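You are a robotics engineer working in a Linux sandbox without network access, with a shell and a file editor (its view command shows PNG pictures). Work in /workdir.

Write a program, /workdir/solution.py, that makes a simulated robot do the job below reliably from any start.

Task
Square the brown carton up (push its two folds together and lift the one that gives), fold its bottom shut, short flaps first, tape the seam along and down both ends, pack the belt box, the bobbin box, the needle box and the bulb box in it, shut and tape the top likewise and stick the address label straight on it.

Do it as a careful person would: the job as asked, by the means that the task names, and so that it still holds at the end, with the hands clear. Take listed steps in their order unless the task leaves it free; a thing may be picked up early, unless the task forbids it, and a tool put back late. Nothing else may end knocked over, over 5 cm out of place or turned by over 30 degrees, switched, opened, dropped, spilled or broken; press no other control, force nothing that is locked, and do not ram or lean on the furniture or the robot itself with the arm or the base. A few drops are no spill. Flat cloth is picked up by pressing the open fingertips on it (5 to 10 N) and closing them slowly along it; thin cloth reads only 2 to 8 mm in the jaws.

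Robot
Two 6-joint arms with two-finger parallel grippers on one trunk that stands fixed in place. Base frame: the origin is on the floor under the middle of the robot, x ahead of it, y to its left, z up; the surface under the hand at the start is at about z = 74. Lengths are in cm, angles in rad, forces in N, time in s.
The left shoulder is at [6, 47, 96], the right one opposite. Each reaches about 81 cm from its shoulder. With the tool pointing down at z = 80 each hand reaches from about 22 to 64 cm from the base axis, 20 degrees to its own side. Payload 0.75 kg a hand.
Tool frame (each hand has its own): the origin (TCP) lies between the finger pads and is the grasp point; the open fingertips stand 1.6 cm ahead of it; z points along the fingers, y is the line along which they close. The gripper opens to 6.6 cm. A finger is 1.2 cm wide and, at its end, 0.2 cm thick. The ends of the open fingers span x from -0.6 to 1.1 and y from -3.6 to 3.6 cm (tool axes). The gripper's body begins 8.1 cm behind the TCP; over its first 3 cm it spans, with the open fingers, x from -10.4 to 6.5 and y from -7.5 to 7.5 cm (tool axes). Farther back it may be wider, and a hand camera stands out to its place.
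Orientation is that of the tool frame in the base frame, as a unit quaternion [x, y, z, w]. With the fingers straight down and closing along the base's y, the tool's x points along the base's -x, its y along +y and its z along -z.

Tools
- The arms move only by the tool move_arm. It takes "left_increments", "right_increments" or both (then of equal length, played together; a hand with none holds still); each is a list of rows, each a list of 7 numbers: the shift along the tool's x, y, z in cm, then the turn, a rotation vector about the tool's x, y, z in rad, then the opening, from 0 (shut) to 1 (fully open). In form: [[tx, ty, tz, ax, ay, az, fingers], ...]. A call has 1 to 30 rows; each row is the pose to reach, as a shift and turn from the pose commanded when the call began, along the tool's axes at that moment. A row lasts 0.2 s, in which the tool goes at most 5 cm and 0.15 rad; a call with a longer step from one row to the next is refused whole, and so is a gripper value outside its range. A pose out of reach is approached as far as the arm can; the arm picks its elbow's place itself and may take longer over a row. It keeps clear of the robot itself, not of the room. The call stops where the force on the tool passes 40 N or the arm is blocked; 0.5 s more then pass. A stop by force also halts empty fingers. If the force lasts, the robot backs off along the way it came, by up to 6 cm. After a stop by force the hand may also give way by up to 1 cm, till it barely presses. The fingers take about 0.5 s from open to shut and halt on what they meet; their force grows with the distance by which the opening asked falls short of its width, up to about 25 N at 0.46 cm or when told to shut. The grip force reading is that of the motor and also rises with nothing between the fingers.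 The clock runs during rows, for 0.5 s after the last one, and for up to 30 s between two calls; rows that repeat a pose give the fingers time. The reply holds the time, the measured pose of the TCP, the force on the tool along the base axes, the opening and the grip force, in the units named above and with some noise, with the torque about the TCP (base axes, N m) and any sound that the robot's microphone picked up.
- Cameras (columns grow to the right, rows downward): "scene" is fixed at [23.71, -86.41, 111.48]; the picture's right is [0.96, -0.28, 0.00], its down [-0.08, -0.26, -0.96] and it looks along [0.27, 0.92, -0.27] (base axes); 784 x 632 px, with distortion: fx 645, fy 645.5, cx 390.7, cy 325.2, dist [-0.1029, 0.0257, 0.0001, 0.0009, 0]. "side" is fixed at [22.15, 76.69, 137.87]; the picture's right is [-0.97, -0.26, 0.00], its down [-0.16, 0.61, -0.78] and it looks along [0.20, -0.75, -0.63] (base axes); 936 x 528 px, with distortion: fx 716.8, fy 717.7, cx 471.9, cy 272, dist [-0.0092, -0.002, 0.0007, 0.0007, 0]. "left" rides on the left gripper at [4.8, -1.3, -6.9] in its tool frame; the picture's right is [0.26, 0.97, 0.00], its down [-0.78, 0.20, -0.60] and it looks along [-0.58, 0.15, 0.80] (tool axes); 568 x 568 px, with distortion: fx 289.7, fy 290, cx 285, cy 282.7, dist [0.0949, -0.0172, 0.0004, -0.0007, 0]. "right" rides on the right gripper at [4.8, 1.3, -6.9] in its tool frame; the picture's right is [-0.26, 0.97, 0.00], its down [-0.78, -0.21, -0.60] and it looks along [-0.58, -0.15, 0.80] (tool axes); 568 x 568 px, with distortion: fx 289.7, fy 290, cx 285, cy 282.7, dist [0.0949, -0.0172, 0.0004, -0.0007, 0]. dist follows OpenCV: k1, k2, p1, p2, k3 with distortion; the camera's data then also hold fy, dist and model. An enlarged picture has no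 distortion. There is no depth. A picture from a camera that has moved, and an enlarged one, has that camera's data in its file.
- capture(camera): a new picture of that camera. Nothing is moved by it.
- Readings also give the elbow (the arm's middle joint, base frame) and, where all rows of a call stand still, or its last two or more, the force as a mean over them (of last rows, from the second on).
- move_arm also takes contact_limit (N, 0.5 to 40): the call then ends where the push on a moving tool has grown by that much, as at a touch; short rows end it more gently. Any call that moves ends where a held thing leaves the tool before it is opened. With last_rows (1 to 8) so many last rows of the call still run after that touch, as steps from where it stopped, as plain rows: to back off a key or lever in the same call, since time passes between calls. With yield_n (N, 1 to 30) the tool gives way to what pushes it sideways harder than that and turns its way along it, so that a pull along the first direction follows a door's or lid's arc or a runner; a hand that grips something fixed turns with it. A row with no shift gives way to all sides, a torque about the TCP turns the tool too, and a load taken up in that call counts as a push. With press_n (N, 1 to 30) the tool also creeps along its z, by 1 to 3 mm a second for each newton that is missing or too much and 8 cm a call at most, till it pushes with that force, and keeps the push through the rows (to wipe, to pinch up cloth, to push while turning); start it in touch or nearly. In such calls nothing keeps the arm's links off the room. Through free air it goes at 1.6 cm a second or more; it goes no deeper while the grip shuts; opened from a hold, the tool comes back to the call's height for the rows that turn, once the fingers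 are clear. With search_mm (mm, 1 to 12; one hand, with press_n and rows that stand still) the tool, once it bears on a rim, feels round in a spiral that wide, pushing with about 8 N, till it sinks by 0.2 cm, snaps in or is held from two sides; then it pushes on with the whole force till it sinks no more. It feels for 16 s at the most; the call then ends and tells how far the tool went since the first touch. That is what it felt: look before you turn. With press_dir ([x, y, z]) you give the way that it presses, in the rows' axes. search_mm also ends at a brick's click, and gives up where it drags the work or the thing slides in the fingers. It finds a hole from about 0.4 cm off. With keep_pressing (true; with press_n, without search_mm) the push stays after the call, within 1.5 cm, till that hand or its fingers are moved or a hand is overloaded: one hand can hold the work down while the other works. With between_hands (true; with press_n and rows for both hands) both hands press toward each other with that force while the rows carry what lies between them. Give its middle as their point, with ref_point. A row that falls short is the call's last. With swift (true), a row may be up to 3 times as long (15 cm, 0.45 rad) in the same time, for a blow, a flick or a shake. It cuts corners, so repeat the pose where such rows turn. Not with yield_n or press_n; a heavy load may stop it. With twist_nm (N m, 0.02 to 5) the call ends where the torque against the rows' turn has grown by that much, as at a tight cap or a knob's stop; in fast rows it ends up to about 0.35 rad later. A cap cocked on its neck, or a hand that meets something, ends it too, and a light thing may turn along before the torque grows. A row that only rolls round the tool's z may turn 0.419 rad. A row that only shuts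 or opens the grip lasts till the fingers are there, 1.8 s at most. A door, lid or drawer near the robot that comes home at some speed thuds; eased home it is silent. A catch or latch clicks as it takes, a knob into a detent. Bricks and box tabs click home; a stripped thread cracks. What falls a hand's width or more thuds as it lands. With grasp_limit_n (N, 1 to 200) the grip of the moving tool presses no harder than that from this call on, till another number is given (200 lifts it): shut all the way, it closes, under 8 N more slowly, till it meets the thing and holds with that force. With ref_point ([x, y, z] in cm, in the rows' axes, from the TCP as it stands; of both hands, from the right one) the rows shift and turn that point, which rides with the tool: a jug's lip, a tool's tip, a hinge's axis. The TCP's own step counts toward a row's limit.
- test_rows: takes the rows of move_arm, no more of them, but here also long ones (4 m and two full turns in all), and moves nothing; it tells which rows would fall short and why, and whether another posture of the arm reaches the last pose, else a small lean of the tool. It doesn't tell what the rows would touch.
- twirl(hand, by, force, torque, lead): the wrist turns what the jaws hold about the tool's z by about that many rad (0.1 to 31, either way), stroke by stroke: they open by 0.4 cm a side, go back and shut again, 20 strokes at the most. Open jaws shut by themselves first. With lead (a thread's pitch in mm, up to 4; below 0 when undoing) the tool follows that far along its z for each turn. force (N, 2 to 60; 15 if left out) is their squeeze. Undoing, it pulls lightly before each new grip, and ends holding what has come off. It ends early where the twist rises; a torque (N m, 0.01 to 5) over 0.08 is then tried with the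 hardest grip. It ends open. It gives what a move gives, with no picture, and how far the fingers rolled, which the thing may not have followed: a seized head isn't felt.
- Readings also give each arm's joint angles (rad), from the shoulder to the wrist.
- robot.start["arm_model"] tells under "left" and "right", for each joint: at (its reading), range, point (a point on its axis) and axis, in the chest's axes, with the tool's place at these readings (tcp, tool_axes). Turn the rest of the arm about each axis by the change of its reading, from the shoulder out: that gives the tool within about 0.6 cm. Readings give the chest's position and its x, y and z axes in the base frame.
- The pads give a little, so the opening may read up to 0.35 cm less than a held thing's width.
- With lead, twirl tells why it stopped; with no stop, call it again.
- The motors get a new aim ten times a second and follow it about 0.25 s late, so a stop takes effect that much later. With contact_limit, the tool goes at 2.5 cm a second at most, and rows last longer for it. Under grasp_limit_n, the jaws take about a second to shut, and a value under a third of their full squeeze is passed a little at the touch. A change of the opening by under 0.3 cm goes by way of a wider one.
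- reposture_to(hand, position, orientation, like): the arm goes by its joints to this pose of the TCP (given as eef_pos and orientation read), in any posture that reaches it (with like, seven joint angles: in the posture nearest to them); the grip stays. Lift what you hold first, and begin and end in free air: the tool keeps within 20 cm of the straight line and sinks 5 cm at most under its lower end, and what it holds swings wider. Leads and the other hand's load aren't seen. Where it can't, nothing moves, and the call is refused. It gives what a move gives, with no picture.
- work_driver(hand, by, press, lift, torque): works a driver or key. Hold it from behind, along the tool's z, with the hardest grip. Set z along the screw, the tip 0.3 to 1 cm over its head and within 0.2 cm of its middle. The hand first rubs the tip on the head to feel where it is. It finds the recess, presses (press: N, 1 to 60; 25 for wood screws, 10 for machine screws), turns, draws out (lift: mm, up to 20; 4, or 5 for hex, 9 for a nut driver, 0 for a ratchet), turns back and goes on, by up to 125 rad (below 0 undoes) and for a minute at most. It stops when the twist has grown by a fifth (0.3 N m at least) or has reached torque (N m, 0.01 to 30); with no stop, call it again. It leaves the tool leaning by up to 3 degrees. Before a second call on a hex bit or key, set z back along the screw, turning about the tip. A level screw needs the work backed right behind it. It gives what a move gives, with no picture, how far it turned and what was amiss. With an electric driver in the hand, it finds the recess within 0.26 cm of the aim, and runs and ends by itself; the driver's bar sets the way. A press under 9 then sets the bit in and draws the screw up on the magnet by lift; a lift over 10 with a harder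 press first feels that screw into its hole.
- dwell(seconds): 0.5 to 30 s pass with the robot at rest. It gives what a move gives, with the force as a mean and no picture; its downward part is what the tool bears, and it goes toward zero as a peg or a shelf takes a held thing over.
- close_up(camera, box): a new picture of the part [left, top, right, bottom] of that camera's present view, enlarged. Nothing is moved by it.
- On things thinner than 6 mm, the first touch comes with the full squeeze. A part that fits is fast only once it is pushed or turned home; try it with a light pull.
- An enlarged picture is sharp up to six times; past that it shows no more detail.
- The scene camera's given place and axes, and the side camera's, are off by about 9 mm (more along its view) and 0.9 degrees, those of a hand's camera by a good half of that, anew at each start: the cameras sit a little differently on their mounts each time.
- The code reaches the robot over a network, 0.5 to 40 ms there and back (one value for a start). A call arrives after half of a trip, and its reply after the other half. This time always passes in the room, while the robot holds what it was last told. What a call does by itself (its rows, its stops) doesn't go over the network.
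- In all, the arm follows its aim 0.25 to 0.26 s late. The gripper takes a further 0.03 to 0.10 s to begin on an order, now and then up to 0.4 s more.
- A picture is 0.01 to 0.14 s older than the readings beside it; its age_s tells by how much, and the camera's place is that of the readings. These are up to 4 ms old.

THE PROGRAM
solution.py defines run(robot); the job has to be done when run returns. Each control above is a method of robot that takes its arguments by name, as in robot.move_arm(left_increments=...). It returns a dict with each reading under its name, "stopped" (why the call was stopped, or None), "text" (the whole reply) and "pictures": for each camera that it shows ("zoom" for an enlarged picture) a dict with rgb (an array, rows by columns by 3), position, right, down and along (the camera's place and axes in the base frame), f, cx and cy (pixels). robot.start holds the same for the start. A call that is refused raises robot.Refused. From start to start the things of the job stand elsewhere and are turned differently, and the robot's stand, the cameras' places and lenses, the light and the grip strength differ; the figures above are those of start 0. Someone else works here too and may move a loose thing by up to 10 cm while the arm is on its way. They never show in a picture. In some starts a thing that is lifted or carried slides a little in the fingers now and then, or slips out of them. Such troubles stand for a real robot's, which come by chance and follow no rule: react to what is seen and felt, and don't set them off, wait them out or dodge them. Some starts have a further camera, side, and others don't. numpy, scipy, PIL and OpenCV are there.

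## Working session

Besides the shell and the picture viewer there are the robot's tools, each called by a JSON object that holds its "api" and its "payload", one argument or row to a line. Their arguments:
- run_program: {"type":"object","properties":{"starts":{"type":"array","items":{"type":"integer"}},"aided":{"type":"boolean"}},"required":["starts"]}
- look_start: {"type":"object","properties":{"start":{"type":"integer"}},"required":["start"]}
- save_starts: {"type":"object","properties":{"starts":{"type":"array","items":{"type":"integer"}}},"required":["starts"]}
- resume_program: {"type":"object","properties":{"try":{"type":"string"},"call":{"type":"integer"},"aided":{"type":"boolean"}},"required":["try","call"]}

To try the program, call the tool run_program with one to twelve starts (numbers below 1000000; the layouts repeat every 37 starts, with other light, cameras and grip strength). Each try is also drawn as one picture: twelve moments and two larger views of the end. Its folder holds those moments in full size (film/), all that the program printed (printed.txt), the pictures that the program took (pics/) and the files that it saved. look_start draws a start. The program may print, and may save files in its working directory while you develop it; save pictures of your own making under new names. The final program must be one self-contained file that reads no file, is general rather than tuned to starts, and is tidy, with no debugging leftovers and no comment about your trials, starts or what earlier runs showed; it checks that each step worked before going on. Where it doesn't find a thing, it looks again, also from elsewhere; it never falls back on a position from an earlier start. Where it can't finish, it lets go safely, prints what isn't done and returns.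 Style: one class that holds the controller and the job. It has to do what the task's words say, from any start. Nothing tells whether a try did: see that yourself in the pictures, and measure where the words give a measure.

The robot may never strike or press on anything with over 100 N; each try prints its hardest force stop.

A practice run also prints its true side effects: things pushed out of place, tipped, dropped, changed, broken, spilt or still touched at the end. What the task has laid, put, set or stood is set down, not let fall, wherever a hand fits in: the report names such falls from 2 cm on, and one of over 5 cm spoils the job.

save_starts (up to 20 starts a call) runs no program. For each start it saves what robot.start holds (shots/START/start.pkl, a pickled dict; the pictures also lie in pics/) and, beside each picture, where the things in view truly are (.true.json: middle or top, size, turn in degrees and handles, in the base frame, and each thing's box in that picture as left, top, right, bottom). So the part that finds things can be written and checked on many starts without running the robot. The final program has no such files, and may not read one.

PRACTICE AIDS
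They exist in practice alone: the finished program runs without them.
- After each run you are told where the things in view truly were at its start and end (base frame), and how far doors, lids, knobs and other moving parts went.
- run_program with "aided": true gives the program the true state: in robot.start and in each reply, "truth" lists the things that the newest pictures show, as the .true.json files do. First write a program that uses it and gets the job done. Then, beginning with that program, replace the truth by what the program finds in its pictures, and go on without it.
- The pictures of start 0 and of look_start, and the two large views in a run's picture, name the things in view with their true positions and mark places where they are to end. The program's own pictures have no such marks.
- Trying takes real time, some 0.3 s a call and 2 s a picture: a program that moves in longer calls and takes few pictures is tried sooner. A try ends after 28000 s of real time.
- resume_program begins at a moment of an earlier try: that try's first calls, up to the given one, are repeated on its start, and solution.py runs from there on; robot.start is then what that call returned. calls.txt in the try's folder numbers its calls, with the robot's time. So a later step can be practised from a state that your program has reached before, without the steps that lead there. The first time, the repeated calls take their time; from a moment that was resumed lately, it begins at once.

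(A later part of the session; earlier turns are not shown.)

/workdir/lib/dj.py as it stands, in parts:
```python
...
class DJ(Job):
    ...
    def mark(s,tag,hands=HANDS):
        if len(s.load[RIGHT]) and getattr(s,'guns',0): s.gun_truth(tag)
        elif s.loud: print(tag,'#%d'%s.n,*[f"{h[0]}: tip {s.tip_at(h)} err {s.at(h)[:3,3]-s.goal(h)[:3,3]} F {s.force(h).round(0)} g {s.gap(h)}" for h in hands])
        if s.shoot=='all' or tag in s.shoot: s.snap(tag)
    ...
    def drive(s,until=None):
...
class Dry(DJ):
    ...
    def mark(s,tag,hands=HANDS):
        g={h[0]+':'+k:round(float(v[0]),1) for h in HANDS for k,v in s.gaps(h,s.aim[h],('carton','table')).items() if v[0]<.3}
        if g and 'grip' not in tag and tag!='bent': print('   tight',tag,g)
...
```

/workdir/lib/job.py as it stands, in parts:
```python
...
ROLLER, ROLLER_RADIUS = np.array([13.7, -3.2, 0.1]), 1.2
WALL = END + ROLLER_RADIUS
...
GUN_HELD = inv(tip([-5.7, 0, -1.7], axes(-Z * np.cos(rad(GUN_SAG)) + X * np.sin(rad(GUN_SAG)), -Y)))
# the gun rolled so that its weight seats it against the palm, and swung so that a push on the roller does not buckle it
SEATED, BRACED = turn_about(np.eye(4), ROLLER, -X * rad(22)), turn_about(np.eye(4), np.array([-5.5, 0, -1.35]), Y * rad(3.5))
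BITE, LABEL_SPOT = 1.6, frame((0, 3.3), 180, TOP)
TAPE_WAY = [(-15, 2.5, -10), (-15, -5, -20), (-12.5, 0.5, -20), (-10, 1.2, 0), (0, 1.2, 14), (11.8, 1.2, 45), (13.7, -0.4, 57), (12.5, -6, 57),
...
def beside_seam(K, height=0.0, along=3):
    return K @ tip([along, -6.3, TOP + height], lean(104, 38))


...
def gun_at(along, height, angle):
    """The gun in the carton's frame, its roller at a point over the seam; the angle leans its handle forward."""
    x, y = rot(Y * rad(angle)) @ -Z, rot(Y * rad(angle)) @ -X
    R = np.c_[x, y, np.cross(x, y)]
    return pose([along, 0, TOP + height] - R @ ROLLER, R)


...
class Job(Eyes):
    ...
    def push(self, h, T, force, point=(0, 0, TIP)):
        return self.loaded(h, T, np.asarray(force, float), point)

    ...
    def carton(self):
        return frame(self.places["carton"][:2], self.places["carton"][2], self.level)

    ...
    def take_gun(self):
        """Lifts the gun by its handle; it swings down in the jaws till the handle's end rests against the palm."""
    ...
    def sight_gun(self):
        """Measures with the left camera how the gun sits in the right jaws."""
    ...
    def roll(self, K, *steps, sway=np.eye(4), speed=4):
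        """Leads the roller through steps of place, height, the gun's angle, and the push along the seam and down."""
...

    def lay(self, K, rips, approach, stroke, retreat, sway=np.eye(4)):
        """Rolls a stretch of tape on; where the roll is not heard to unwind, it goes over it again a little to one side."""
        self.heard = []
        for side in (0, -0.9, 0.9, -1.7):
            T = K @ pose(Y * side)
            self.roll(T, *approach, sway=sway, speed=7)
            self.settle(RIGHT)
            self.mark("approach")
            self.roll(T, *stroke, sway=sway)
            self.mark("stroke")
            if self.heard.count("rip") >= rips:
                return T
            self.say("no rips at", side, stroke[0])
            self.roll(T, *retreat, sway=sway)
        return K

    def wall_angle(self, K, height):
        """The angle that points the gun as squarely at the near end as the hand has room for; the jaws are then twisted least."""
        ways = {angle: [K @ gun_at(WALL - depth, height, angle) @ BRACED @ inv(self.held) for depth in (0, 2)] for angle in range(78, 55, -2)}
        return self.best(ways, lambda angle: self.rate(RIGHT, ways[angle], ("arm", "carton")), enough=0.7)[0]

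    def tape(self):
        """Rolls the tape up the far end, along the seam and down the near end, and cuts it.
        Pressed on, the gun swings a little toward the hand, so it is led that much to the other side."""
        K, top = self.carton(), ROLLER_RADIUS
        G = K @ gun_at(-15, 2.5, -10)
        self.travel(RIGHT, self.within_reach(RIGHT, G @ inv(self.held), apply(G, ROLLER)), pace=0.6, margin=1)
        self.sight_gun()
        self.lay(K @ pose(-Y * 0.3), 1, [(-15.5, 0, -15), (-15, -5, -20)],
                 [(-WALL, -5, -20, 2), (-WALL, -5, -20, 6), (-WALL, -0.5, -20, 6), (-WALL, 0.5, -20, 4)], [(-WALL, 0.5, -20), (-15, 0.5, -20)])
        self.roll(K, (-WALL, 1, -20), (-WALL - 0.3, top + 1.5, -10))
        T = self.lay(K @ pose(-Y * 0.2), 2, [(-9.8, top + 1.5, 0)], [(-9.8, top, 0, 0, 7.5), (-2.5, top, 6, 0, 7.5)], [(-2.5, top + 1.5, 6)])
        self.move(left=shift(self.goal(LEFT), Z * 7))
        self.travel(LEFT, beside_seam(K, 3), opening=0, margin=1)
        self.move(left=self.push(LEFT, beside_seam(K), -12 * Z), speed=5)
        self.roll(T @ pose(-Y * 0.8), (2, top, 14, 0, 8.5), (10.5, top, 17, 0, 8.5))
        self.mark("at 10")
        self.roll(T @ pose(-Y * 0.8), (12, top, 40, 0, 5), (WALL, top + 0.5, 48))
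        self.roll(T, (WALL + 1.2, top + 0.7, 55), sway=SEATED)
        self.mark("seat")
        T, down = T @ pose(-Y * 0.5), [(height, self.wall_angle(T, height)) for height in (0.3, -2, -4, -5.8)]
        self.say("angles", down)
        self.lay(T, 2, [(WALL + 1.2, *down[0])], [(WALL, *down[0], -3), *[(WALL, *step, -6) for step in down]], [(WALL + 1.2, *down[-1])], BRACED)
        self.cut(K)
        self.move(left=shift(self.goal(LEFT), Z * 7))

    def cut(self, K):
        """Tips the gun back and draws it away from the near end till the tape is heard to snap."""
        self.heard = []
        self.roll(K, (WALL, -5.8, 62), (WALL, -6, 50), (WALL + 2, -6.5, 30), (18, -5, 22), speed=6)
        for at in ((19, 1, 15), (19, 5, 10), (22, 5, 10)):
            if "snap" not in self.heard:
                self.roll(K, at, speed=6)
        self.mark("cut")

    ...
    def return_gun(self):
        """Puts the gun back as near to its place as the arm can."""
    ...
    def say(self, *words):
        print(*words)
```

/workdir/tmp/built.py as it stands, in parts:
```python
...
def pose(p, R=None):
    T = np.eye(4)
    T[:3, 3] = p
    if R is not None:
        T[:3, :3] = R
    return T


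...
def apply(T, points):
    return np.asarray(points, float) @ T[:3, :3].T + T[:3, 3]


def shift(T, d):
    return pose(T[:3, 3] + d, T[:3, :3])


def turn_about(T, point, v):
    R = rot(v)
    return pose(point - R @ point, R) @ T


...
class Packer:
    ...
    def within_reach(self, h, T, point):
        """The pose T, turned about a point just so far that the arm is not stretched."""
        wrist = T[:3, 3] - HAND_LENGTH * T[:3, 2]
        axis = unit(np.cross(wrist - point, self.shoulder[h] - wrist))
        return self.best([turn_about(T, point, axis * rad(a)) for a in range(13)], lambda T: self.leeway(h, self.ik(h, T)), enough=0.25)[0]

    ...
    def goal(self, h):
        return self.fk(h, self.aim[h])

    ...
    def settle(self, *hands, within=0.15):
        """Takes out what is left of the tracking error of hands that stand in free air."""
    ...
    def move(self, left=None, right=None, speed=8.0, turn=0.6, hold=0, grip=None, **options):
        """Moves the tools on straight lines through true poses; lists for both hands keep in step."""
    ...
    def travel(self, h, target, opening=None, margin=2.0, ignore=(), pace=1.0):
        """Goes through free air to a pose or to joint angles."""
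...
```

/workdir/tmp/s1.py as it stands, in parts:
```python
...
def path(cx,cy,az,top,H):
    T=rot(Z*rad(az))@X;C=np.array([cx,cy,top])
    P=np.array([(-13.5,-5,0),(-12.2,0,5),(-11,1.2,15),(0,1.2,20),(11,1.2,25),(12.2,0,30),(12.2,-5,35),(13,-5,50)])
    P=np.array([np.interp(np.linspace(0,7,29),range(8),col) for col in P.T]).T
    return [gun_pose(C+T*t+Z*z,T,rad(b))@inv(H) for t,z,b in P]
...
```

{"api": "resume_program", "payload": {
  "try": "100_start20",
  "call": 272,
  "aided": true
}}

```text
start 20: the program ran to its end; ended at 527 s after 57 calls; force stops 0; side effects: pk gun is still touched; picture: runs/104_start20/film.png
truly, at the start (base frame, cm): brown carton middle [44.4, -8.4, 74.2], turned -105.0 degrees; belt box middle [53.8, 17.8, 75.9], turned -86.0 degrees; brown carton inside top [40.1, -7.3, 81.8], turned -105.0 degrees; bobbin box middle [45.3, 17.0, 75.8], turned -91.0 degrees; needle box middle [35.2, 21.3, 75.6], turned 0.0 degrees; bulb box middle [35.5, 12.8, 76.1], turned 5.0 degrees; address label middle [67.5, -35.7, 81.5], turned -91.0 degrees; brown carton back bottom flap middle [32.0, -20.6, 75.1], turned to 0.0 degrees (shut 90.0, open 0.0); brown carton right bottom flap middle [31.5, -24.1, 74.4], turned to -0.0 degrees (shut 90.0, open 0.0); brown carton front bottom flap middle [35.8, -6.2, 74.2], turned to 0.0 degrees (shut 90.0, open 0.0); brown carton left bottom flap middle [37.1, -2.9, 74.8], turned to 0.0 degrees (shut 90.0, open 0.0); brown carton back wall middle [40.6, -22.9, 75.1], turned to 178.0 degrees (shut 90.0, open 0.0); order tray middle [43.8, 17.4, 74.6], turned -88.0 degrees; brown carton right wall middle [39.7, -26.3, 74.4], turned to 2.0 degrees (shut 90.0, open 0.0);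 brown carton left wall middle [45.3, -5.0, 74.8], turned to 2.0 degrees (shut 90.0, open 0.0); brown carton back top flap middle [49.2, -25.2, 75.1], turned to 0.0 degrees (shut 90.0, open 0.0)
truly, at the end (base frame, cm): brown carton middle [33.5, -16.2, 86.6], turned -37.0 degrees; belt box middle [53.8, 17.9, 75.9], turned -86.0 degrees; brown carton inside top [38.1, -10.1, 91.1], turned -37.0 degrees; bobbin box middle [45.3, 17.1, 75.8], turned -91.0 degrees; needle box middle [35.2, 21.4, 75.6], turned 0.0 degrees; bulb box middle [35.5, 12.9, 76.1], turned 5.0 degrees; address label middle [67.5, -35.7, 81.5], turned -91.0 degrees; brown carton back bottom flap middle [40.6, -7.1, 91.7], turned to 90.5 degrees (shut 90.0, open 0.0); red tape gun middle [22.8, -0.4, 106.5], turned -56.0 degrees; brown carton left bottom flap middle [32.3, -5.8, 91.0], turned to 94.1 degrees (shut 90.0, open 0.0); brown carton back wall middle [42.9, -4.1, 86.6], turned to 91.1 degrees (shut 90.0, open 0.0); brown carton front bottom flap middle [35.8, -13.2, 91.7], turned to 90.2 degrees (shut 90.0, open 0.0); brown carton left wall middle [29.3, -3.4, 86.6], turned to 88.9 degrees (shut 90.0, open 0.0); brown carton right bottom flap middle [44.2, -14.5, 91.1], turned to 93.3 degrees (shut 90.0, open 0.0); brown carton back top flap middle [42.9, -4.1, 77.8], turned to 1.3 degrees (shut 90.0, open 0.0); brown carton right wall middle [47.2, -16.8, 86.6], turned to 88.9 degrees (shut 90.0, open 0.0)
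truly, parts that move: brown carton back bottom flap turns from 90 (shut) to 0 (open) degrees: 0 at the start, 0 to 90.5 on the way, 90.5 at the end; brown carton right bottom flap turns from 90 (shut) to 0 (open) degrees: -0 at the start, -0 to 93.6 on the way, 93.3 at the end; brown carton front bottom flap turns from 90 (shut) to 0 (open) degrees: 0 at the start, 0 to 90.6 on the way, 90.2 at the end; brown carton left bottom flap turns from 90 (shut) to 0 (open) degrees: 0 at the start, 0 to 95.2 on the way, 94.1 at the end; brown carton back wall turns from 90 (shut) to 0 (open) degrees: 178 at the start, 91.1 to 178 on the way, 91.1 at the end; brown carton right wall turns from 90 (shut) to 0 (open) degrees: 2 at the start, 2 to 88.9 on the way, 88.9 at the end; brown carton left wall turns from 90 (shut) to 0 (open) degrees: 2 at the start, 2 to 88.9 on the way, 88.9 at the end; brown carton back top flap turns from 90 (shut) to 0 (open) degrees: 0 at the start, 0 to 1.4 on the way, 1.3 at the end
   #280 est [-10.7  -0.5   1.8] true [-12.4  -0.8   0.8] axis [-0. -1.] b -22/-17 K [0.1 0.2] 0 g 2.27 rot [-0.  1.  5.] cmd [-9.8 -0.9  1. ]
 G over     #285 est [-9.7 -0.6  2.9] true [-10.1  -1.2   2.7] axis [-0. -2.] b 0/1 K [0.1 0.2] 0 g 2.18 rot [-0.  2.  1.] cmd [-9.8 -0.5  2.7]
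   ! 286 ['heard: rip, rip, rip']
 G top 6    #287 est [-2.8 -0.6  1.6] true [-2.8 -0.3  1.4] axis [ 0. -0.] b 6/6 K [0.1 0.2] 0 g 2.16 rot [ 0. -1. -1.] cmd [-2.4  0.5 -0.4]
   ! 291 ['heard: rip, rip, rip']
 G top 2    #292 est [11.3 -0.4  1.2] true [11.2  0.4  1.1] axis [-2.  1.] b 14/14 K [ 0.2 -0. ] -1 g 2.16 rot [-0. -1. -0.] cmd [10.6 -0.2  0.7]
   ! 293 ['heard: snap']
   ! 294 ['heard: rip, rip, rip, rip']
 G top 3.5  #295 est [11.4 -0.5  1.2] true [11.2  0.4  1.1] axis [-1.  1.] b 14/14 K [ 0.2 -0. ] -1 g 2.16 rot [ 0. -1. -0.] cmd [10.7  0.1  0.3]
   ! 296 ['heard: snap']
   ! 297 ['heard: rip, rip, rip, rip']
 G top 5    #298 est [10.9 -0.6  1.5] true [10.5  0.8  1.5] axis [-0.  2.] b 15/15 K [ 0.2 -0. ] -1 g 2.16 rot [-0. -3.  0.] cmd [10.7  0.3 -0.1]
 G approach #304 est [13.6 -1.7  1.1] true [13.5 -1.3  0.5] axis [-5. -0.] b 79/76 K [ 0.2 -0. ] -1 g 2.18 rot [-1.  1. -2.] cmd [13.7 -1.7  0.8]
 G wall 2   #306 est [12.  -1.7 -5. ] true [12.6  0.2 -7.2] axis [ 2. -5.] b 78/71 K [ 0.2 -0. ] -1 g 2.3 rot [ 5. -5. -7.] cmd [11.6 -1.6 -5.2]
 G approach #311 est [13.6 -1.7  0.8] true [14.  -1.6 -1.1] axis [-5. -3.] b 78/72 K [ 0.2 -0. ] -1 g 2.3 rot [ 1.  1. -6.] cmd [13.7 -1.7  0.8]
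   ! 312 ['heard: rip']
 G wall 3   #313 est [12.1 -1.6 -5. ] true [12.6 -0.5 -7.1] axis [ 1. -7.] b 79/72 K [ 0.2 -0. ] -1 g 2.27 rot [ 7. -3. -6.] cmd [11.2 -1.5 -5.1]
 G approach #317 est [13.6 -1.7  0.8] true [14.1 -0.7 -1.2] axis [-1. -6.] b 78/72 K [ 0.2 -0. ] -1 g 2.27 rot [ 6. -2. -6.] cmd [13.7 -1.7  0.8]
   ! 318 ['heard: rip']
 G wall 4   #319 est [12.1 -1.8 -4.8] true [12.6 -0.7 -7. ] axis [ 0. -7.] b 79/72 K [ 0.2 -0. ] -1 g 2.3 rot [ 7. -3. -6.] cmd [10.7 -1.5 -5.1]
 G approach #323 est [13.7 -1.7  0.9] true [14.  -0.4 -1. ] axis [-0. -6.] b 78/72 K [ 0.2 -0. ] -1 g 2.27 rot [ 6. -3. -6.] cmd [13.7 -1.7  0.8]
   ! 324 ['heard: rip']
 G wall 5   #325 est [12.  -1.7 -4.8] true [12.6 -0.5 -7.1] axis [ 1. -7.] b 79/72 K [ 0.2 -0. ] -1 g 2.3 rot [ 7. -3. -7.] cmd [10.3 -1.4 -5. ]
   ! 327 ['heard: snap']
 G cut      #328 est [18.3  0.4  0.5] true [19.6  2.   0.1] axis [2. 3.] b 17/13 K [ 0.2 -0. ] -1 g 2.24 rot [ 2. -2. -4.] cmd [19. -0.  1.]
== 11 tape the bottom #329
real 195s
```

```bash
cd /workdir && head -8 runs/104_start20/printed.txt | cut -c1-160; python - <<'E'
s=open('lib/job.py').read()
a=s.index('    def tape(self)');b=s.index('    def cut(self')
new='''    def tape(self):
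        """Rolls the tape up the far end, along the seam and down the near end, and cuts it; a hard push would buckle the gun in the jaws."""
        K, top = self.carton() @ pose(-Y * 0.3), ROLLER_RADIUS
        G = K @ gun_at(-15, 2.5, -10)
        self.travel(RIGHT, self.within_reach(RIGHT, G @ inv(self.held), apply(G, ROLLER)), pace=0.6, margin=1)
        self.sight_gun()
        self.lay(K, 1, [(-15.5, 0, -15), (-15, -5, -20)],
                 [(-WALL, -5, -20, 2), (-WALL, -5, -20, 5.5), (-WALL, -0.5, -20, 5.5), (-WALL, 0.5, -20, 4)], [(-WALL, 0.5, -20), (-15, 0.5, -20)])
        self.roll(K, (-WALL, 1, -20), (-WALL - 0.3, top + 1.5, -10))
        T = self.lay(K @ pose(Y * 0.2), 2, [(-9.8, top + 1.5, 0)], [(-9.8, top, 0, 0, 5.5), (-2.5, top, 6, 0, 5.5)], [(-2.5, top + 1.5, 6)])
        self.move(left=shift(self.goal(LEFT), Z * 7))
        self.travel(LEFT, beside_seam(K, 3), opening=0, margin=1)
        self.move(left=self.push(LEFT, beside_seam(K), -12 * Z), speed=5)
        self.roll(T, (2, top, 12, 0, 4.5), (10.3, top, 15, 0, 4.5))
        self.mark("at 10")
        self.roll(T, (11.8, top, 36, 0, 4), (WALL, top + 0.5, 48))
        self.roll(K, (WALL + 1.2, top + 0.7, 55), sway=SEATED, speed=7)
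        down = [(height, self.wall_angle(K, height)) for height in (0.6, -2, -4, -5.6)]
        self.say("angles", down)
        self.lay(K, 1, [(WALL + 1.2, *down[0])], [(WALL, *down[0], -3), *[(WALL, *step, -5) for step in down[1:]]], [(WALL + 1.2, *down[-1])], BRACED)
        self.cut(K)
        self.move(left=shift(self.goal(LEFT), Z * 7))

'''
s=s[:a]+new+s[b:]
s=s.replace("(WALL, -5.8, 62), (WALL, -6, 50)","(WALL, -5.6, 62), (WALL, -6, 50)")
open('lib/job.py','w').write(s)
E
cat > solution.py <<'E'
import sys; sys.path.insert(0,'/workdir/lib')
from dj import *
def run(robot):
    c=DJ(robot);c.guns=1;c.loud=True;c.shoot=();c.patience=0
    c.drive("check the")
E
```

```text
resume /workdir/runs/100_start20/s272.pkl 0.08
   gun [ 0.3 -0.  -0.6  0.4  0.3 -0.4] [[106, 122], [14, 17]]
 G wall 5   #280 est [-10.7  -0.5   1.8] true [-12.4  -0.8   0.8] axis [-0. -1.] b -22/-17 K [0.1 0.2] 0 g 2.27 rot [-0.  1.  5.] cmd [-9.8 -0.9  1. ]
 G over     #285 est [-9.7 -0.6  2.9] true [-10.1  -1.2   2.7] axis [-0. -2.] b 0/1 K [0.1 0.2] 0 g 2.18 rot [-0.  2.  1.] cmd [-9.8 -0.5  2.7]
   ! 286 ['heard: rip, rip, rip']
 G top 6    #287 est [-2.8 -0.6  1.6] true [-2.8 -0.3  1.4] axis [ 0. -0.] b 6/6 K [0.1 0.2] 0 g 2.16 rot [ 0. -1. -1.] cmd [-2.4  0.5 -0.4]
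   ! 291 ['heard: rip, rip, rip']
 G top 2    #292 est [11.3 -0.4  1.2] true [11.2  0.4  1.1] axis [-2.  1.] b 14/14 K [ 0.2 -0. ] -1 g 2.16 rot [-0. -1. -0.] cmd [10.6 -0.2  0.7]
```

{"api": "resume_program", "payload": {
  "try": "100_start20",
  "call": 272,
  "aided": true
}}

```text
start 20: the program ran to its end; ended at 517 s after 57 calls; force stops 0; side effects: none; picture: runs/105_start20/film.png
truly, at the start (base frame, cm): brown carton middle [44.4, -8.4, 74.2], turned -105.0 degrees; belt box middle [53.8, 17.8, 75.9], turned -86.0 degrees; brown carton inside top [40.1, -7.3, 81.8], turned -105.0 degrees; bobbin box middle [45.3, 17.0, 75.8], turned -91.0 degrees; needle box middle [35.2, 21.3, 75.6], turned 0.0 degrees; bulb box middle [35.5, 12.8, 76.1], turned 5.0 degrees; address label middle [67.5, -35.7, 81.5], turned -91.0 degrees; brown carton back bottom flap middle [32.0, -20.6, 75.1], turned to 0.0 degrees (shut 90.0, open 0.0); brown carton right bottom flap middle [31.5, -24.1, 74.4], turned to -0.0 degrees (shut 90.0, open 0.0); brown carton front bottom flap middle [35.8, -6.2, 74.2], turned to 0.0 degrees (shut 90.0, open 0.0); brown carton left bottom flap middle [37.1, -2.9, 74.8], turned to 0.0 degrees (shut 90.0, open 0.0); brown carton back wall middle [40.6, -22.9, 75.1], turned to 178.0 degrees (shut 90.0, open 0.0); order tray middle [43.8, 17.4, 74.6], turned -88.0 degrees; brown carton right wall middle [39.7, -26.3, 74.4], turned to 2.0 degrees (shut 90.0, open 0.0); brown carton left wall middle [45.3, -5.0, 74.8], turned to 2.0 degrees (shut 90.0, open 0.0); brown carton back top flap middle [49.2, -25.2, 75.1], turned to 0.0 degrees (shut 90.0, open 0.0)
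truly, at the end (base frame, cm): brown carton middle [33.5, -16.2, 86.6], turned -37.0 degrees; belt box middle [53.8, 17.9, 75.9], turned -86.0 degrees; brown carton inside top [38.1, -10.0, 91.1], turned -37.0 degrees; bobbin box middle [45.3, 17.1, 75.8], turned -91.0 degrees; needle box middle [35.2, 21.4, 75.6], turned 0.0 degrees; bulb box middle [35.5, 12.9, 76.1], turned 5.0 degrees; address label middle [67.5, -35.7, 81.5], turned -91.0 degrees; red tape gun middle [43.0, -51.1, 76.9], turned -22.0 degrees; brown carton right wall middle [47.2, -16.8, 86.6], turned to 88.9 degrees (shut 90.0, open 0.0); label feeder middle [70.1, -35.7, 77.7], turned -91.0 degrees; brown carton right bottom flap middle [44.2, -14.4, 91.1], turned to 92.9 degrees (shut 90.0, open 0.0); brown carton right top flap middle [47.2, -16.8, 78.2], turned to -0.0 degrees (shut 90.0, open 0.0); brown carton front bottom flap middle [35.8, -13.1, 91.7], turned to 90.4 degrees (shut 90.0, open 0.0); brown carton back bottom flap middle [40.7, -7.1, 91.7], turned to 90.4 degrees (shut 90.0, open 0.0); brown carton front top flap middle [33.6, -16.1, 77.8], turned to 0.3 degrees (shut 90.0, open 0.0); order tray middle [43.8, 17.5, 74.6], turned -88.0 degrees
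truly, parts that move: brown carton back bottom flap turns from 90 (shut) to 0 (open) degrees: 0 at the start, 0 to 90.5 on the way, 90.4 at the end; brown carton right bottom flap turns from 90 (shut) to 0 (open) degrees: -0 at the start, -0 to 93.9 on the way, 92.9 at the end; brown carton front bottom flap turns from 90 (shut) to 0 (open) degrees: 0 at the start, 0 to 90.5 on the way, 90.4 at the end; brown carton left bottom flap turns from 90 (shut) to 0 (open) degrees: 0 at the start, 0 to 94.4 on the way, 94.1 at the end; brown carton back wall turns from 90 (shut) to 0 (open) degrees: 178 at the start, 91.1 to 178 on the way, 91.1 at the end; brown carton right wall turns from 90 (shut) to 0 (open) degrees: 2 at the start, 2 to 88.9 on the way, 88.9 at the end; brown carton left wall turns from 90 (shut) to 0 (open) degrees: 2 at the start, 2 to 88.9 on the way, 88.9 at the end; brown carton back top flap turns from 90 (shut) to 0 (open) degrees: 0 at the start, 0 to 1.5 on the way, 1.3 at the end
resume /workdir/runs/100_start20/s272.pkl 0.08
   gun [ 0.3 -0.  -0.6  0.1  0.4 -0.6] [[111, 130], [14, 17]]
 G approach #279 est [-15.   -0.5  -4.7] true [-15.4  -0.4  -4.8] axis [0. 0.] b -20/-19 K [0.1 0.2] 0 g 2.18 rot [ 0. -0.  1.] cmd [-15.   -0.3  -5. ]
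   ! 280 ['heard: rip']
 G stroke   #281 est [-10.6  -0.4   1.8] true [-12.3  -0.4   0.8] axis [-0. -0.] b -22/-17 K [0.1 0.2] 0 g 2.3 rot [ 0. -0.  5.] cmd [-9.8 -0.7  1. ]
 G approach #286 est [-9.7 -0.2  2.8] true [-10.5  -0.7   2.5] axis [-0. -2.] b -0/2 K [0.1 0.2] 0 g 2.21 rot [0. 2. 2.] cmd [-9.8 -0.1  2.7]
   ! 287 ['heard: snap, rip, rip, rip']
 G stroke   #288 est [-2.8 -0.2  1.6] true [-2.7  0.4  1.5] axis [1. 1.] b 6/5 K [0.1 0.2] 0 g 2.18 rot [ 0. -1. -1.] cmd [-2.4  0.8 -0.2]
   ! 292 ['heard: rip, rip, rip, rip']
 G at 10    #293 est [10.2 -0.2  1.6] true [9.6 0.8 1.6] axis [-1.  1.] b 15/16 K [ 0.2 -0. ] -1 g 2.16 rot [-0. -1.  1.] cmd [10.5  0.6  0.1]
   angles [(0.6, 78), (-2, 78), (-4, 78), (-5.6, 78)]
 G approach #300 est [13.7 -1.6  0.7] true [13.5 -1.1  0.1] axis [-5. -0.] b 78/76 K [ 0.2 -0. ] -1 g 2.18 rot [-0.  0. -2.] cmd [13.7 -1.5  0.6]
   ! 301 ['heard: rip']
 G stroke   #302 est [11.9 -1.4 -4.6] true [12.6  1.2 -7. ] axis [ 5. -5.] b 78/71 K [ 0.2 -0. ] -1 g 2.32 rot [ 6. -7. -7.] cmd [10.3 -1.2 -5.3]
   ! 304 ['heard: snap']
 G cut      #305 est [18.5  0.3  1.1] true [19.5  0.5  0.8] axis [-1. -2.] b 16/12 K [ 0.2 -0. ] -1 g 2.27 rot [ 1.  2. -4.] cmd [19.  -0.3  1. ]
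== 11 tape the bottom #306
over its place #312 g 2.27
laid #314 g 2.18
== 12 put the tape gun back #318
   standing [ 38.2 -10.2 143.9  90.4  90.   90.1  90.   86.7]
   bare right 0.0 [1.3]
Could not check the bottom's tape: a stretch of the seam is bare.
   at 328 ['check_tape:781']
   T trouble [33.5, -16.2, 86.6]y-37.0t90 bbf:90 fbf:90 rbf:93 rw:89
real 157s
```

```bash
cd /workdir && python - <<'E'
s=open('lib/job.py').read()
s=s.replace("[(-WALL, -5, -20, 2), (-WALL, -5, -20, 5.5), (-WALL, -0.5, -20, 5.5), (-WALL, 0.5, -20, 4)]","[(-WALL, -5, -20, 2), (-WALL, -5, -20, 7.5), (-WALL, -0.7, -20, 7.5), (-WALL, 0.5, -20, 4)]")
s=s.replace("*[(WALL, *step, -5) for step in down[1:]]]","*[(WALL, *step, -4.4) for step in down[1:]]]")
a=s.index('    def lay(self');b=s.index('    def wall_angle')
s=s[:a]+'''    def lay(self, K, rips, approach, stroke, retreat, sway=np.eye(4)):
        """Rolls a stretch of tape on; where the roll is not heard to unwind, it goes over it again, harder and a little to one side."""
        self.heard = []
        for side, more in ((0, 1), (0, 1.25), (-0.9, 1.25), (0.9, 1.25)):
            T = K @ pose(Y * side)
            self.roll(T, *approach, sway=sway, speed=7)
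            self.settle(RIGHT)
            self.mark("approach")
            self.roll(T, *[(*step[:3], *np.multiply(step[3:], more)) for step in stroke], sway=sway)
            self.mark("stroke")
            if self.heard.count("rip") >= rips:
                return T
            self.say("no rips at", side, stroke[0])
            self.roll(T, *retreat, sway=sway)
        return K

'''+s[b:]
open('lib/job.py','w').write(s)
E
```

```text
(no output)
```

{"api": "resume_program", "payload": {
  "try": "100_start20",
  "call": 272,
  "aided": true
}}

```text
start 20: the program ran to its end; ended at 542 s after 79 calls; force stops 0; side effects: none; picture: runs/106_start20/film.png
truly, at the start (base frame, cm): brown carton middle [44.4, -8.4, 74.2], turned -105.0 degrees; belt box middle [53.8, 17.8, 75.9], turned -86.0 degrees; brown carton inside top [40.1, -7.3, 81.8], turned -105.0 degrees; bobbin box middle [45.3, 17.0, 75.8], turned -91.0 degrees; needle box middle [35.2, 21.3, 75.6], turned 0.0 degrees; bulb box middle [35.5, 12.8, 76.1], turned 5.0 degrees; address label middle [67.5, -35.7, 81.5], turned -91.0 degrees; brown carton back bottom flap middle [32.0, -20.6, 75.1], turned to 0.0 degrees (shut 90.0, open 0.0); brown carton right bottom flap middle [31.5, -24.1, 74.4], turned to -0.0 degrees (shut 90.0, open 0.0); brown carton front bottom flap middle [35.8, -6.2, 74.2], turned to 0.0 degrees (shut 90.0, open 0.0); brown carton left bottom flap middle [37.1, -2.9, 74.8], turned to 0.0 degrees (shut 90.0, open 0.0); brown carton back wall middle [40.6, -22.9, 75.1], turned to 178.0 degrees (shut 90.0, open 0.0); order tray middle [43.8, 17.4, 74.6], turned -88.0 degrees; brown carton right wall middle [39.7, -26.3, 74.4], turned to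 2.0 degrees (shut 90.0, open 0.0); brown carton left wall middle [45.3, -5.0, 74.8], turned to 2.0 degrees (shut 90.0, open 0.0); brown carton back top flap middle [49.2, -25.2, 75.1], turned to 0.0 degrees (shut 90.0, open 0.0)
truly, at the end (base frame, cm): brown carton middle [33.6, -16.2, 86.6], turned -37.0 degrees; belt box middle [53.8, 17.9, 75.9], turned -86.0 degrees; brown carton inside top [38.2, -10.0, 91.1], turned -37.0 degrees; bobbin box middle [45.3, 17.1, 75.8], turned -91.0 degrees; needle box middle [35.2, 21.4, 75.6], turned 0.0 degrees; bulb box middle [35.5, 12.9, 76.1], turned 5.0 degrees; address label middle [67.5, -35.7, 81.5], turned -91.0 degrees; brown carton right wall middle [47.2, -16.8, 86.6], turned to 88.9 degrees (shut 90.0, open 0.0); brown carton right bottom flap middle [44.2, -14.4, 91.2], turned to 92.6 degrees (shut 90.0, open 0.0); brown carton front bottom flap middle [35.8, -13.1, 91.7], turned to 90.4 degrees (shut 90.0, open 0.0); brown carton right top flap middle [47.2, -16.8, 78.2], turned to -0.0 degrees (shut 90.0, open 0.0); brown carton left wall middle [29.3, -3.4, 86.6], turned to 88.9 degrees (shut 90.0, open 0.0); brown carton left bottom flap middle [32.3, -5.7, 91.0], turned to 94.1 degrees (shut 90.0, open 0.0); brown carton back bottom flap middle [40.7, -7.1, 91.7], turned to 90.4 degrees (shut 90.0, open 0.0); red tape gun middle [43.2, -51.2, 76.9], turned -22.0 degrees; label feeder middle [70.1, -35.7, 77.7], turned -91.0 degrees
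truly, parts that move: brown carton back bottom flap turns from 90 (shut) to 0 (open) degrees: 0 at the start, 0 to 90.5 on the way, 90.4 at the end; brown carton right bottom flap turns from 90 (shut) to 0 (open) degrees: -0 at the start, -0 to 93.8 on the way, 92.6 at the end; brown carton front bottom flap turns from 90 (shut) to 0 (open) degrees: 0 at the start, 0 to 90.5 on the way, 90.4 at the end; brown carton left bottom flap turns from 90 (shut) to 0 (open) degrees: 0 at the start, 0 to 94.1 on the way, 94.1 at the end; brown carton back wall turns from 90 (shut) to 0 (open) degrees: 178 at the start, 91.1 to 178 on the way, 91.1 at the end; brown carton right wall turns from 90 (shut) to 0 (open) degrees: 2 at the start, 2 to 88.9 on the way, 88.9 at the end; brown carton left wall turns from 90 (shut) to 0 (open) degrees: 2 at the start, 2 to 88.9 on the way, 88.9 at the end; brown carton back top flap turns from 90 (shut) to 0 (open) degrees: 0 at the start, 0 to 1.7 on the way, 1.5 at the end
 [-11.3  -0.4   2.3] axis [-1. -1.] b 0/3 K [0.1 0.2] 0 g 2.21 rot [-1.  2.  3.] cmd [-9.8 -0.1  2.7]
   ! 287 ['heard: rip, rip, rip']
 G stroke   #288 est [-2.9 -0.2  1.5] true [-2.5  0.4  1.4] axis [0. 1.] b 6/5 K [0.1 0.2] 0 g 2.18 rot [ 0. -1. -1.] cmd [-2.4  0.9 -0.2]
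   ! 292 ['heard: rip, rip, rip, rip']
 G at 10    #293 est [10.2 -0.4  1.6] true [9.7 0.5 1.6] axis [-1. -0.] b 15/16 K [ 0.2 -0. ] -1 g 2.16 rot [ 0. -1.  1.] cmd [10.5  0.6  0.1]
   angles [(0.6, 78), (-2, 78), (-4, 78), (-5.6, 78)]
 G approach #300 est [13.7 -1.6  0.6] true [13.7 -0.8 -0.1] axis [-4. -1.] b 78/75 K [ 0.2 -0. ] -1 g 2.18 rot [ 0. -0. -2.] cmd [13.7 -1.5  0.6]
 G stroke   #302 est [12.  -1.5 -4.8] true [12.7  1.2 -6.9] axis [ 5. -5.] b 78/71 K [ 0.2 -0. ] -1 g 2.27 rot [ 6. -7. -6.] cmd [10.6 -1.2 -5.3]
   no rips at 0 (12.549999999999999, 0.6, 78, -3)
 G approach #307 est [13.6 -1.5  0.5] true [14.2  1.6 -1.5] axis [ 5. -5.] b 78/72 K [ 0.2 -0. ] -1 g 2.27 rot [ 7. -8. -6.] cmd [13.7 -1.5  0.6]
 G stroke   #309 est [11.5 -1.3 -4.7] true [12.8  2.9 -7.5] axis [12. -8.] b 78/69 K [ 0.2 -0. ] -1 g 2.38 rot [ 11. -12.  -7.] cmd [10.1 -1.1 -5.3]
   no rips at 0 (12.549999999999999, 0.6, 78, -3)
 G approach #312 est [13.7 -2.4  0.5] true [14.9  1.9 -2.2] axis [10. -7.] b 78/70 K [ 0.2 -0. ] -1 g 2.38 rot [ 10. -13.  -7.] cmd [13.7 -2.4  0.6]
 G stroke   #314 est [11.4 -2.2 -4.7] true [12.9  2.1 -7.6] axis [12. -8.] b 78/69 K [ 0.1 -0.1] -1 g 2.38 rot [ 11. -13.  -7.] cmd [10.  -2.1 -5.3]
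   no rips at -0.9 (12.549999999999999, 0.6, 78, -3)
 G approach #320 est [13.7 -0.5  0.6] true [15.1  4.  -2.3] axis [11. -7.] b 78/69 K [ 0.1 -0.1] -1 g 2.38 rot [ 10. -13.  -8.] cmd [13.7 -0.6  0.6]
 G stroke   #322 est [11.5 -0.5 -5.1] true [12.9  3.8 -8. ] axis [12. -8.] b 79/70 K [ 0.1 -0.1] -1 g 2.38 rot [ 11. -13.  -7.] cmd [10.1 -0.2 -5.3]
   no rips at 0.9 (12.549999999999999, 0.6, 78, -3)
   ! 324 ['heard: snap']
 G cut      #325 est [17.7  0.1 -5.3] true [18.9  3.2 -5.5] axis [3. 5.] b 23/19 K [ 0.1 -0.1] -1 g 2.24 rot [ 2. -6. -4.] cmd [18.  -0.3 -5. ]
== 11 tape the bottom #326
over its place #332 g 2.24
laid #334 g 2.18
   MOVED red tape gun #255..337 by [0.7 0.4 0. ] tilt 0
== 12 put the tape gun back #338
   standing [ 38.2 -10.3 143.9  90.6  90.   90.6  90.   86.5]
   bare left 0.0 [-1.3  1.3]
Could not check the bottom's tape: a stretch of the seam is bare.
   at 350 ['check_tape:781']
   T trouble [33.6, -16.2, 86.6]y-37.0t90 bbf:90 fbf:90 lbf:94 rbf:93 rw:89
real 176s
```

```bash
cd /workdir && head -7 runs/106_start20/printed.txt | cut -c1-160; python - <<'E'
s=open('lib/job.py').read()
s=s.replace('''# the gun rolled so that its weight seats it against the palm, and swung so that a push on the roller does not buckle it
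SEATED, BRACED = turn_about(np.eye(4), ROLLER, -X * rad(22)), turn_about(np.eye(4), np.array([-5.5, 0, -1.35]), Y * rad(3.5))
''','''# the gun rolled and swung a little, so that neither its weight nor a push on the roller buckles it in the jaws
BRACED = turn_about(turn_about(np.eye(4), np.array([-5.5, 0, -1.35]), Y * rad(2)), ROLLER, -X * rad(13))
''')
s=s.replace('''        self.roll(K, (WALL + 1.2, top + 0.7, 55), sway=SEATED, speed=7)
''','')
s=s.replace('''        self.lay(K, 1, [(WALL + 1.2, *down[0])], [(WALL, *down[0], -3), *[(WALL, *step, -4.4) for step in down[1:]]], [(WALL + 1.2, *down[-1])], BRACED)
''','''        self.lay(K @ pose(-Y * 0.3), 1, [(WALL + 1.2, top + 0.7, 55), (WALL + 1.2, *down[0])], [(WALL, *down[0], -3), *[(WALL, *step, -4.4) for step in down[1:]]],
                 [(WALL + 1.2, *down[-1]), (WALL + 1.2, *down[0])], BRACED)
''')
open('lib/job.py','w').write(s)
E
```

```text
resume /workdir/runs/100_start20/s272.pkl 0.08
   gun [ 0.3 -0.  -0.6  0.2  0.4 -0.5] [[111, 128], [14, 17]]
 G approach #279 est [-15.   -0.5  -4.8] true [-15.3  -0.5  -4.8] axis [1. 0.] b -20/-20 K [0.1 0.2] 0 g 2.18 rot [ 0. -0.  0.] cmd [-15.   -0.3  -5. ]
   ! 280 ['heard: rip, rip']
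 G stroke   #281 est [-10.5  -0.6   1.7] true [-12.7   0.1   0.6] axis [-1.  1.] b -22/-16 K [0.1 0.2] 0 g 2.3 rot [-0. -2.  6.] cmd [-9.8 -0.7  1. ]
 G approach #286 est [-9.9 -0.1  2.7] true [-11.3  -0.4   2.3] axis [-1. -1.] b 0/3 K [0.1 0.2] 0 g 2.21 rot [-1.  2.  3.] cmd [-9.8 -0.1  2.7]
   ! 287 ['heard: rip, rip, rip']
```

{"api": "resume_program", "payload": {
  "try": "100_start20",
  "call": 272,
  "aided": true
}}

```text
start 20: the program ran to its end; ended at 542 s after 73 calls; force stops 0; side effects: pk carton back bottom is still touched; pk gun is still touched; picture: runs/107_start20/film.png
truly, at the start (base frame, cm): brown carton middle [44.4, -8.4, 74.2], turned -105.0 degrees; belt box middle [53.8, 17.8, 75.9], turned -86.0 degrees; brown carton inside top [40.1, -7.3, 81.8], turned -105.0 degrees; bobbin box middle [45.3, 17.0, 75.8], turned -91.0 degrees; needle box middle [35.2, 21.3, 75.6], turned 0.0 degrees; bulb box middle [35.5, 12.8, 76.1], turned 5.0 degrees; address label middle [67.5, -35.7, 81.5], turned -91.0 degrees; brown carton back bottom flap middle [32.0, -20.6, 75.1], turned to 0.0 degrees (shut 90.0, open 0.0); brown carton right bottom flap middle [31.5, -24.1, 74.4], turned to -0.0 degrees (shut 90.0, open 0.0); brown carton front bottom flap middle [35.8, -6.2, 74.2], turned to 0.0 degrees (shut 90.0, open 0.0); brown carton left bottom flap middle [37.1, -2.9, 74.8], turned to 0.0 degrees (shut 90.0, open 0.0); brown carton back wall middle [40.6, -22.9, 75.1], turned to 178.0 degrees (shut 90.0, open 0.0); order tray middle [43.8, 17.4, 74.6], turned -88.0 degrees; brown carton right wall middle [39.7, -26.3, 74.4], turned to 2.0 degrees (shut 90.0, open 0.0); brown carton left wall middle [45.3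, -5.0, 74.8], turned to 2.0 degrees (shut 90.0, open 0.0); brown carton back top flap middle [49.2, -25.2, 75.1], turned to 0.0 degrees (shut 90.0, open 0.0)
truly, at the end (base frame, cm): brown carton middle [35.0, -16.9, 86.6], turned -34.0 degrees; belt box middle [53.8, 17.9, 75.9], turned -86.0 degrees; brown carton inside top [39.3, -10.5, 91.1], turned -34.0 degrees; bobbin box middle [45.3, 17.1, 75.8], turned -91.0 degrees; needle box middle [35.2, 21.4, 75.6], turned 0.0 degrees; bulb box middle [35.5, 12.9, 76.1], turned 5.0 degrees; address label middle [67.5, -35.7, 81.5], turned -91.0 degrees; brown carton back bottom flap middle [40.9, -6.8, 92.4], turned to 79.6 degrees (shut 90.0, open 0.0); brown carton back wall middle [43.0, -3.7, 86.6], turned to 87.6 degrees (shut 90.0, open 0.0); brown carton left bottom flap middle [32.9, -6.1, 91.0], turned to 94.0 degrees (shut 90.0, open 0.0); red tape gun middle [16.3, 3.1, 99.6], turned -52.0 degrees; brown carton front bottom flap middle [36.7, -14.3, 94.0], turned to 53.7 degrees (shut 90.0, open 0.0); brown carton left wall middle [29.7, -4.1, 86.6], turned to 92.4 degrees (shut 90.0, open 0.0); brown carton right bottom flap middle [45.1, -14.5, 91.2], turned to 92.5 degrees (shut 90.0, open 0.0); brown carton back top flap middle [43.0, -3.7, 77.8], turned to -0.3 degrees (shut 90.0, open 0.0); brown carton right wall middle [48.3, -16.5, 86.6], turned to 92.4 degrees (shut 90.0, open 0.0)
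truly, parts that move: brown carton back bottom flap turns from 90 (shut) to 0 (open) degrees: 0 at the start, 0 to 90.8 on the way, 79.6 at the end; brown carton right bottom flap turns from 90 (shut) to 0 (open) degrees: -0 at the start, -0 to 99.4 on the way, 92.5 at the end; brown carton front bottom flap turns from 90 (shut) to 0 (open) degrees: 0 at the start, 0 to 91.1 on the way, 53.7 at the end; brown carton left bottom flap turns from 90 (shut) to 0 (open) degrees: 0 at the start, 0 to 105.5 on the way, 94 at the end; brown carton back wall turns from 90 (shut) to 0 (open) degrees: 178 at the start, 87.6 to 178 on the way, 87.6 at the end; brown carton right wall turns from 90 (shut) to 0 (open) degrees: 2 at the start, 2 to 92.4 on the way, 92.4 at the end; brown carton left wall turns from 90 (shut) to 0 (open) degrees: 2 at the start, 2 to 92.4 on the way, 92.4 at the end; brown carton back top flap turns from 90 (shut) to 0 (open) degrees: 0 at the start, -0.3 to 1.1 on the way, -0.3 at the end
K [0.1 0.2] 0 g 2.38 rot [ 0. -3.  7.] cmd [-9.2  0.1  1.2]
   no rips at 0.9 (-12.549999999999999, -5, -20, 2)
 G approach #304 est [-8.3 -0.7  3.1] true [-9.5  1.3  1.5] axis [-1.  3.] b -1/1 K [0.1 0.2] 0 g 1.96 rot [-0. -3.  2.] cmd [-9.8 -0.1  2.7]
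 G stroke   #306 est [-0.9  0.3  0.8] true [-0.5  9.3  1.8] axis [ 1. 23.] b 5/3 K [0.1 0.2] 0 g 1.9 rot [ -0. -22.  -2.] cmd [-2.4  0.8 -0.2]
   no rips at 0 (-9.8, 1.2, 0, 0, 5.5)
 G approach #312 est [-10.    0.    2.5] true [-9.3  2.5  1.4] axis [0. 4.] b 0/-2 K [0.1 0.2] 0 g 1.9 rot [ 0. -4. -3.] cmd [-9.8 -0.1  2.7]
 G stroke   #314 est [-2.4 -0.3  2. ] true [-1.7  6.3  1.7] axis [ 1. 14.] b 6/3 K [0.1 0.2] 0 g 1.9 rot [ -0. -15.  -2.] cmd [-2.4  1.1 -0.6]
   no rips at 0 (-9.8, 1.2, 0, 0, 5.5)
 G approach #318 est [-9.8 -1.   2.7] true [-10.    1.6   1.4] axis [1. 4.] b 0/0 K [0.1 0.2] 0 g 1.88 rot [ 1. -4.  0.] cmd [-9.8 -1.   2.7]
 G stroke   #320 est [-2.2 -0.9  1.4] true [-1.5  7.2  1.9] axis [ 1. 19.] b 6/4 K [0.1 0.2] 0 g 1.85 rot [ -0. -19.  -2.] cmd [-2.4  0.2 -0.6]
   no rips at -0.9 (-9.8, 1.2, 0, 0, 5.5)
 G approach #323 est [-9.9  0.9  2.7] true [-10.1   3.9   1.6] axis [1. 5.] b 0/0 K [0.1 0.2] 0 g 1.85 rot [ 1. -5.  0.] cmd [-9.8  0.8  2.7]
 G stroke   #325 est [-3.1  1.1  1. ] true [-3.   9.4  1.7] axis [ 2. 20.] b 7/6 K [0.1 0.2] 0 g 1.82 rot [ -1. -20.  -1.] cmd [-2.4  2.  -0.5]
   no rips at 0.9 (-9.8, 1.2, 0, 0, 5.5)
 G at 10    #331 est [11.4  0.4  0.3] true [12.1  9.1  1.1] axis [ 5. 20.] b 14/12 K [ 0.4 -0.3] 2 g 1.82 rot [ -2. -20.  -2.] cmd [10.5  0.6  0.1]
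   angles [(0.6, 78), (-2, 78), (-4, 78), (-5.6, 78)]
 G approach #336 est [13.7 -1.2  0.4] true [13.1  4.9  0.6] axis [ 8. 18.] b 78/77 K [ 0.4 -0.3] 2 g 1.85 rot [ -4. -12.  -4.] cmd [13.7 -1.3  0.4]
 G stroke   #338 est [11.1 -1.1 -5.2] true [13.2  7.7 -4.8] axis [21. 10.] b 78/79 K [-0.9 -0.4] 2 g 1.88 rot [  7. -21.  -3.] cmd [10.6 -1.1 -5.4]
   no rips at 0 (12.549999999999999, 0.6, 78, -3)
 G approach #341 est [13.6 -1.2  0.5] true [14.4  4.5  0.5] axis [ 8. 16.] b 78/76 K [-1.  -0.3] 2 g 1.85 rot [ -2. -11.  -4.] cmd [13.7 -1.3  0.4]
 G stroke   #343 est [11.2 -0.9 -5.4] true [13.2  7.  -5.6] axis [19.  9.] b 78/77 K [-1.  -0.3] 2 g 1.9 rot [  8. -18.  -4.] cmd [10.1 -1.1 -5.3]
   no rips at 0 (12.549999999999999, 0.6, 78, -3)
Could not tape the bottom: the gun has shifted in the jaws.
   at 344 ['tape:727', 'lay:701', 'roll:686']
   T trouble [35.0, -16.9, 86.6]y-34.0t90 bbf:80 fbf:54 lbf:94 rbf:92 rw:92
real 183s
```

```bash
cd /workdir && head -18 runs/107_start20/printed.txt | cut -c1-170
```

```text
resume /workdir/runs/100_start20/s272.pkl 0.08
   gun [ 0.3 -0.  -0.6  0.1  0.4 -0.6] [[111, 130], [14, 17]]
 G approach #279 est [-14.9  -0.3  -5.3] true [-15.3  -0.2  -5.4] axis [-0.  0.] b -20/-20 K [0.1 0.2] 0 g 2.18 rot [ 0. -0.  1.] cmd [-15.   -0.3  -5. ]
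 G stroke   #281 est [-10.4  -0.4   1.4] true [-12.8   0.4   0.2] axis [-2.  2.] b -22/-16 K [0.1 0.2] 0 g 2.38 rot [ 0. -2.  6.] cmd [-9.8 -0.7  1. ]
   no rips at 0 (-12.549999999999999, -5, -20, 2)
 G approach #285 est [-14.9  -0.2  -4.9] true [-16.3  -1.1  -5.8] axis [ 2. -3.] b -20/-17 K [0.1 0.2] 0 g 2.21 rot [0. 3. 4.] cmd [-15.   -0.3  -5. ]
 G stroke   #287 est [-10.1  -0.4   1.1] true [-12.8   0.2  -0.6] axis [-1.  1.] b -23/-15 K [0.1 0.2] 0 g 2.44 rot [ 0. -1.  7.] cmd [-9.1 -0.8  1.2]
   no rips at 0 (-12.549999999999999, -5, -20, 2)
 G approach #290 est [-15.   -1.1  -4.9] true [-16.1  -0.1  -6. ] axis [-1.  1.] b -20/-17 K [0.1 0.2] 0 g 2.1 rot [-0. -1.  3.] cmd [-15.   -1.2  -5. ]
 G stroke   #292 est [-10.   -1.3   1.1] true [-12.6   1.1  -0.8] axis [-3.  5.] b -23/-15 K [0.1 0.2] 0 g 2.41 rot [-0. -5.  7.] cmd [-9.  -1.7  1.2]
   no rips at -0.9 (-12.549999999999999, -5, -20, 2)
 G approach #295 est [-15.    0.6  -5. ] true [-15.9   0.9  -6.7] axis [ 0. -1.] b -20/-17 K [0.1 0.2] 0 g 2.04 rot [0. 1. 3.] cmd [-15.    0.6  -5. ]
 G stroke   #297 est [-10.2   0.6   1. ] true [-12.7   2.4  -1.5] axis [-2.  3.] b -23/-16 K [0.1 0.2] 0 g 2.38 rot [ 0. -3.  7.] cmd [-9.2  0.1  1.2]
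   no rips at 0.9 (-12.549999999999999, -5, -20, 2)
 G approach #304 est [-8.3 -0.7  3.1] true [-9.5  1.3  1.5] axis [-1.  3.] b -1/1 K [0.1 0.2] 0 g 1.96 rot [-0. -3.  2.] cmd [-9.8 -0.1  2.7]
 G stroke   #306 est [-0.9  0.3  0.8] true [-0.5  9.3  1.8] axis [ 1. 23.] b 5/3 K [0.1 0.2] 0 g 1.9 rot [ -0. -22.  -2.] cmd [-2.4  0.8 -0.2]
   no rips at 0 (-9.8, 1.2, 0, 0, 5.5)
 G approach #312 est [-10.    0.    2.5] true [-9.3  2.5  1.4] axis [0. 4.] b 0/-2 K [0.1 0.2] 0 g 1.9 rot [ 0. -4. -3.] cmd [-9.8 -0.1  2.7]
```

```bash
cd /workdir && cat > solution.py <<'E'
import sys; sys.path.insert(0,'/workdir/lib')
from dj import *
class V(DJ):
    def wall(self,b,f,yaw,speed=4,peek=False):
        K=self.carton()@pose(-Y*.3);S=turn_about(np.eye(4),ROLLER,X*rad(yaw))
        self.heard=[]
        self.roll(K,(-15.5,0,-15),(-15,-4.7,b),sway=S,speed=7);self.settle(RIGHT)
        if peek:
            self.roll(K,(-WALL,-4.7,b,2),(-WALL,-4.7,b,f),(-WALL,-2.5,b,f),sway=S,speed=speed);self.mark('mid')
            h=self.held;self.sight_gun();self.held=h
            self.roll(K,(-WALL,-.7,b,f),sway=S,speed=speed)
        else: self.roll(K,(-WALL,-4.7,b,2),(-WALL,-4.7,b,f),(-WALL,-.7,b,f),sway=S,speed=speed)
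        self.mark('end');print('>>>',b,f,yaw,speed,self.heard)
        self.roll(K,(-WALL,.5,b),(-15.5,0,-15),speed=7)
    def tape(self):
        K=self.carton()
        for i,group in enumerate(([(-20,4.5,6),(-20,4.5,0),(-20,6,0,4,True)],[(-20,6,6),(-20,6,6,10),(-20,8,8,4,True)],[(-10,4.5,6),(-10,6,6),(-10,6,0)],[(-35,4.5,6),(-35,6,6),(-35,8,6)])):
            if i: self.return_gun();self.take_gun()
            G = K @ gun_at(-15, 2.5, -10)
            self.travel(RIGHT, self.within_reach(RIGHT, G @ inv(self.held), apply(G, ROLLER)), pace=0.6, margin=1)
            self.sight_gun()
            for v in group:
                try: self.wall(*v)
                except Stuck as e: print(v,e)
def run(robot):
    c=V(robot);c.guns=1;c.loud=False;c.shoot=();c.patience=0;c.quiet=True
    c.drive("tape the")
E
```

```text
(no output)
```

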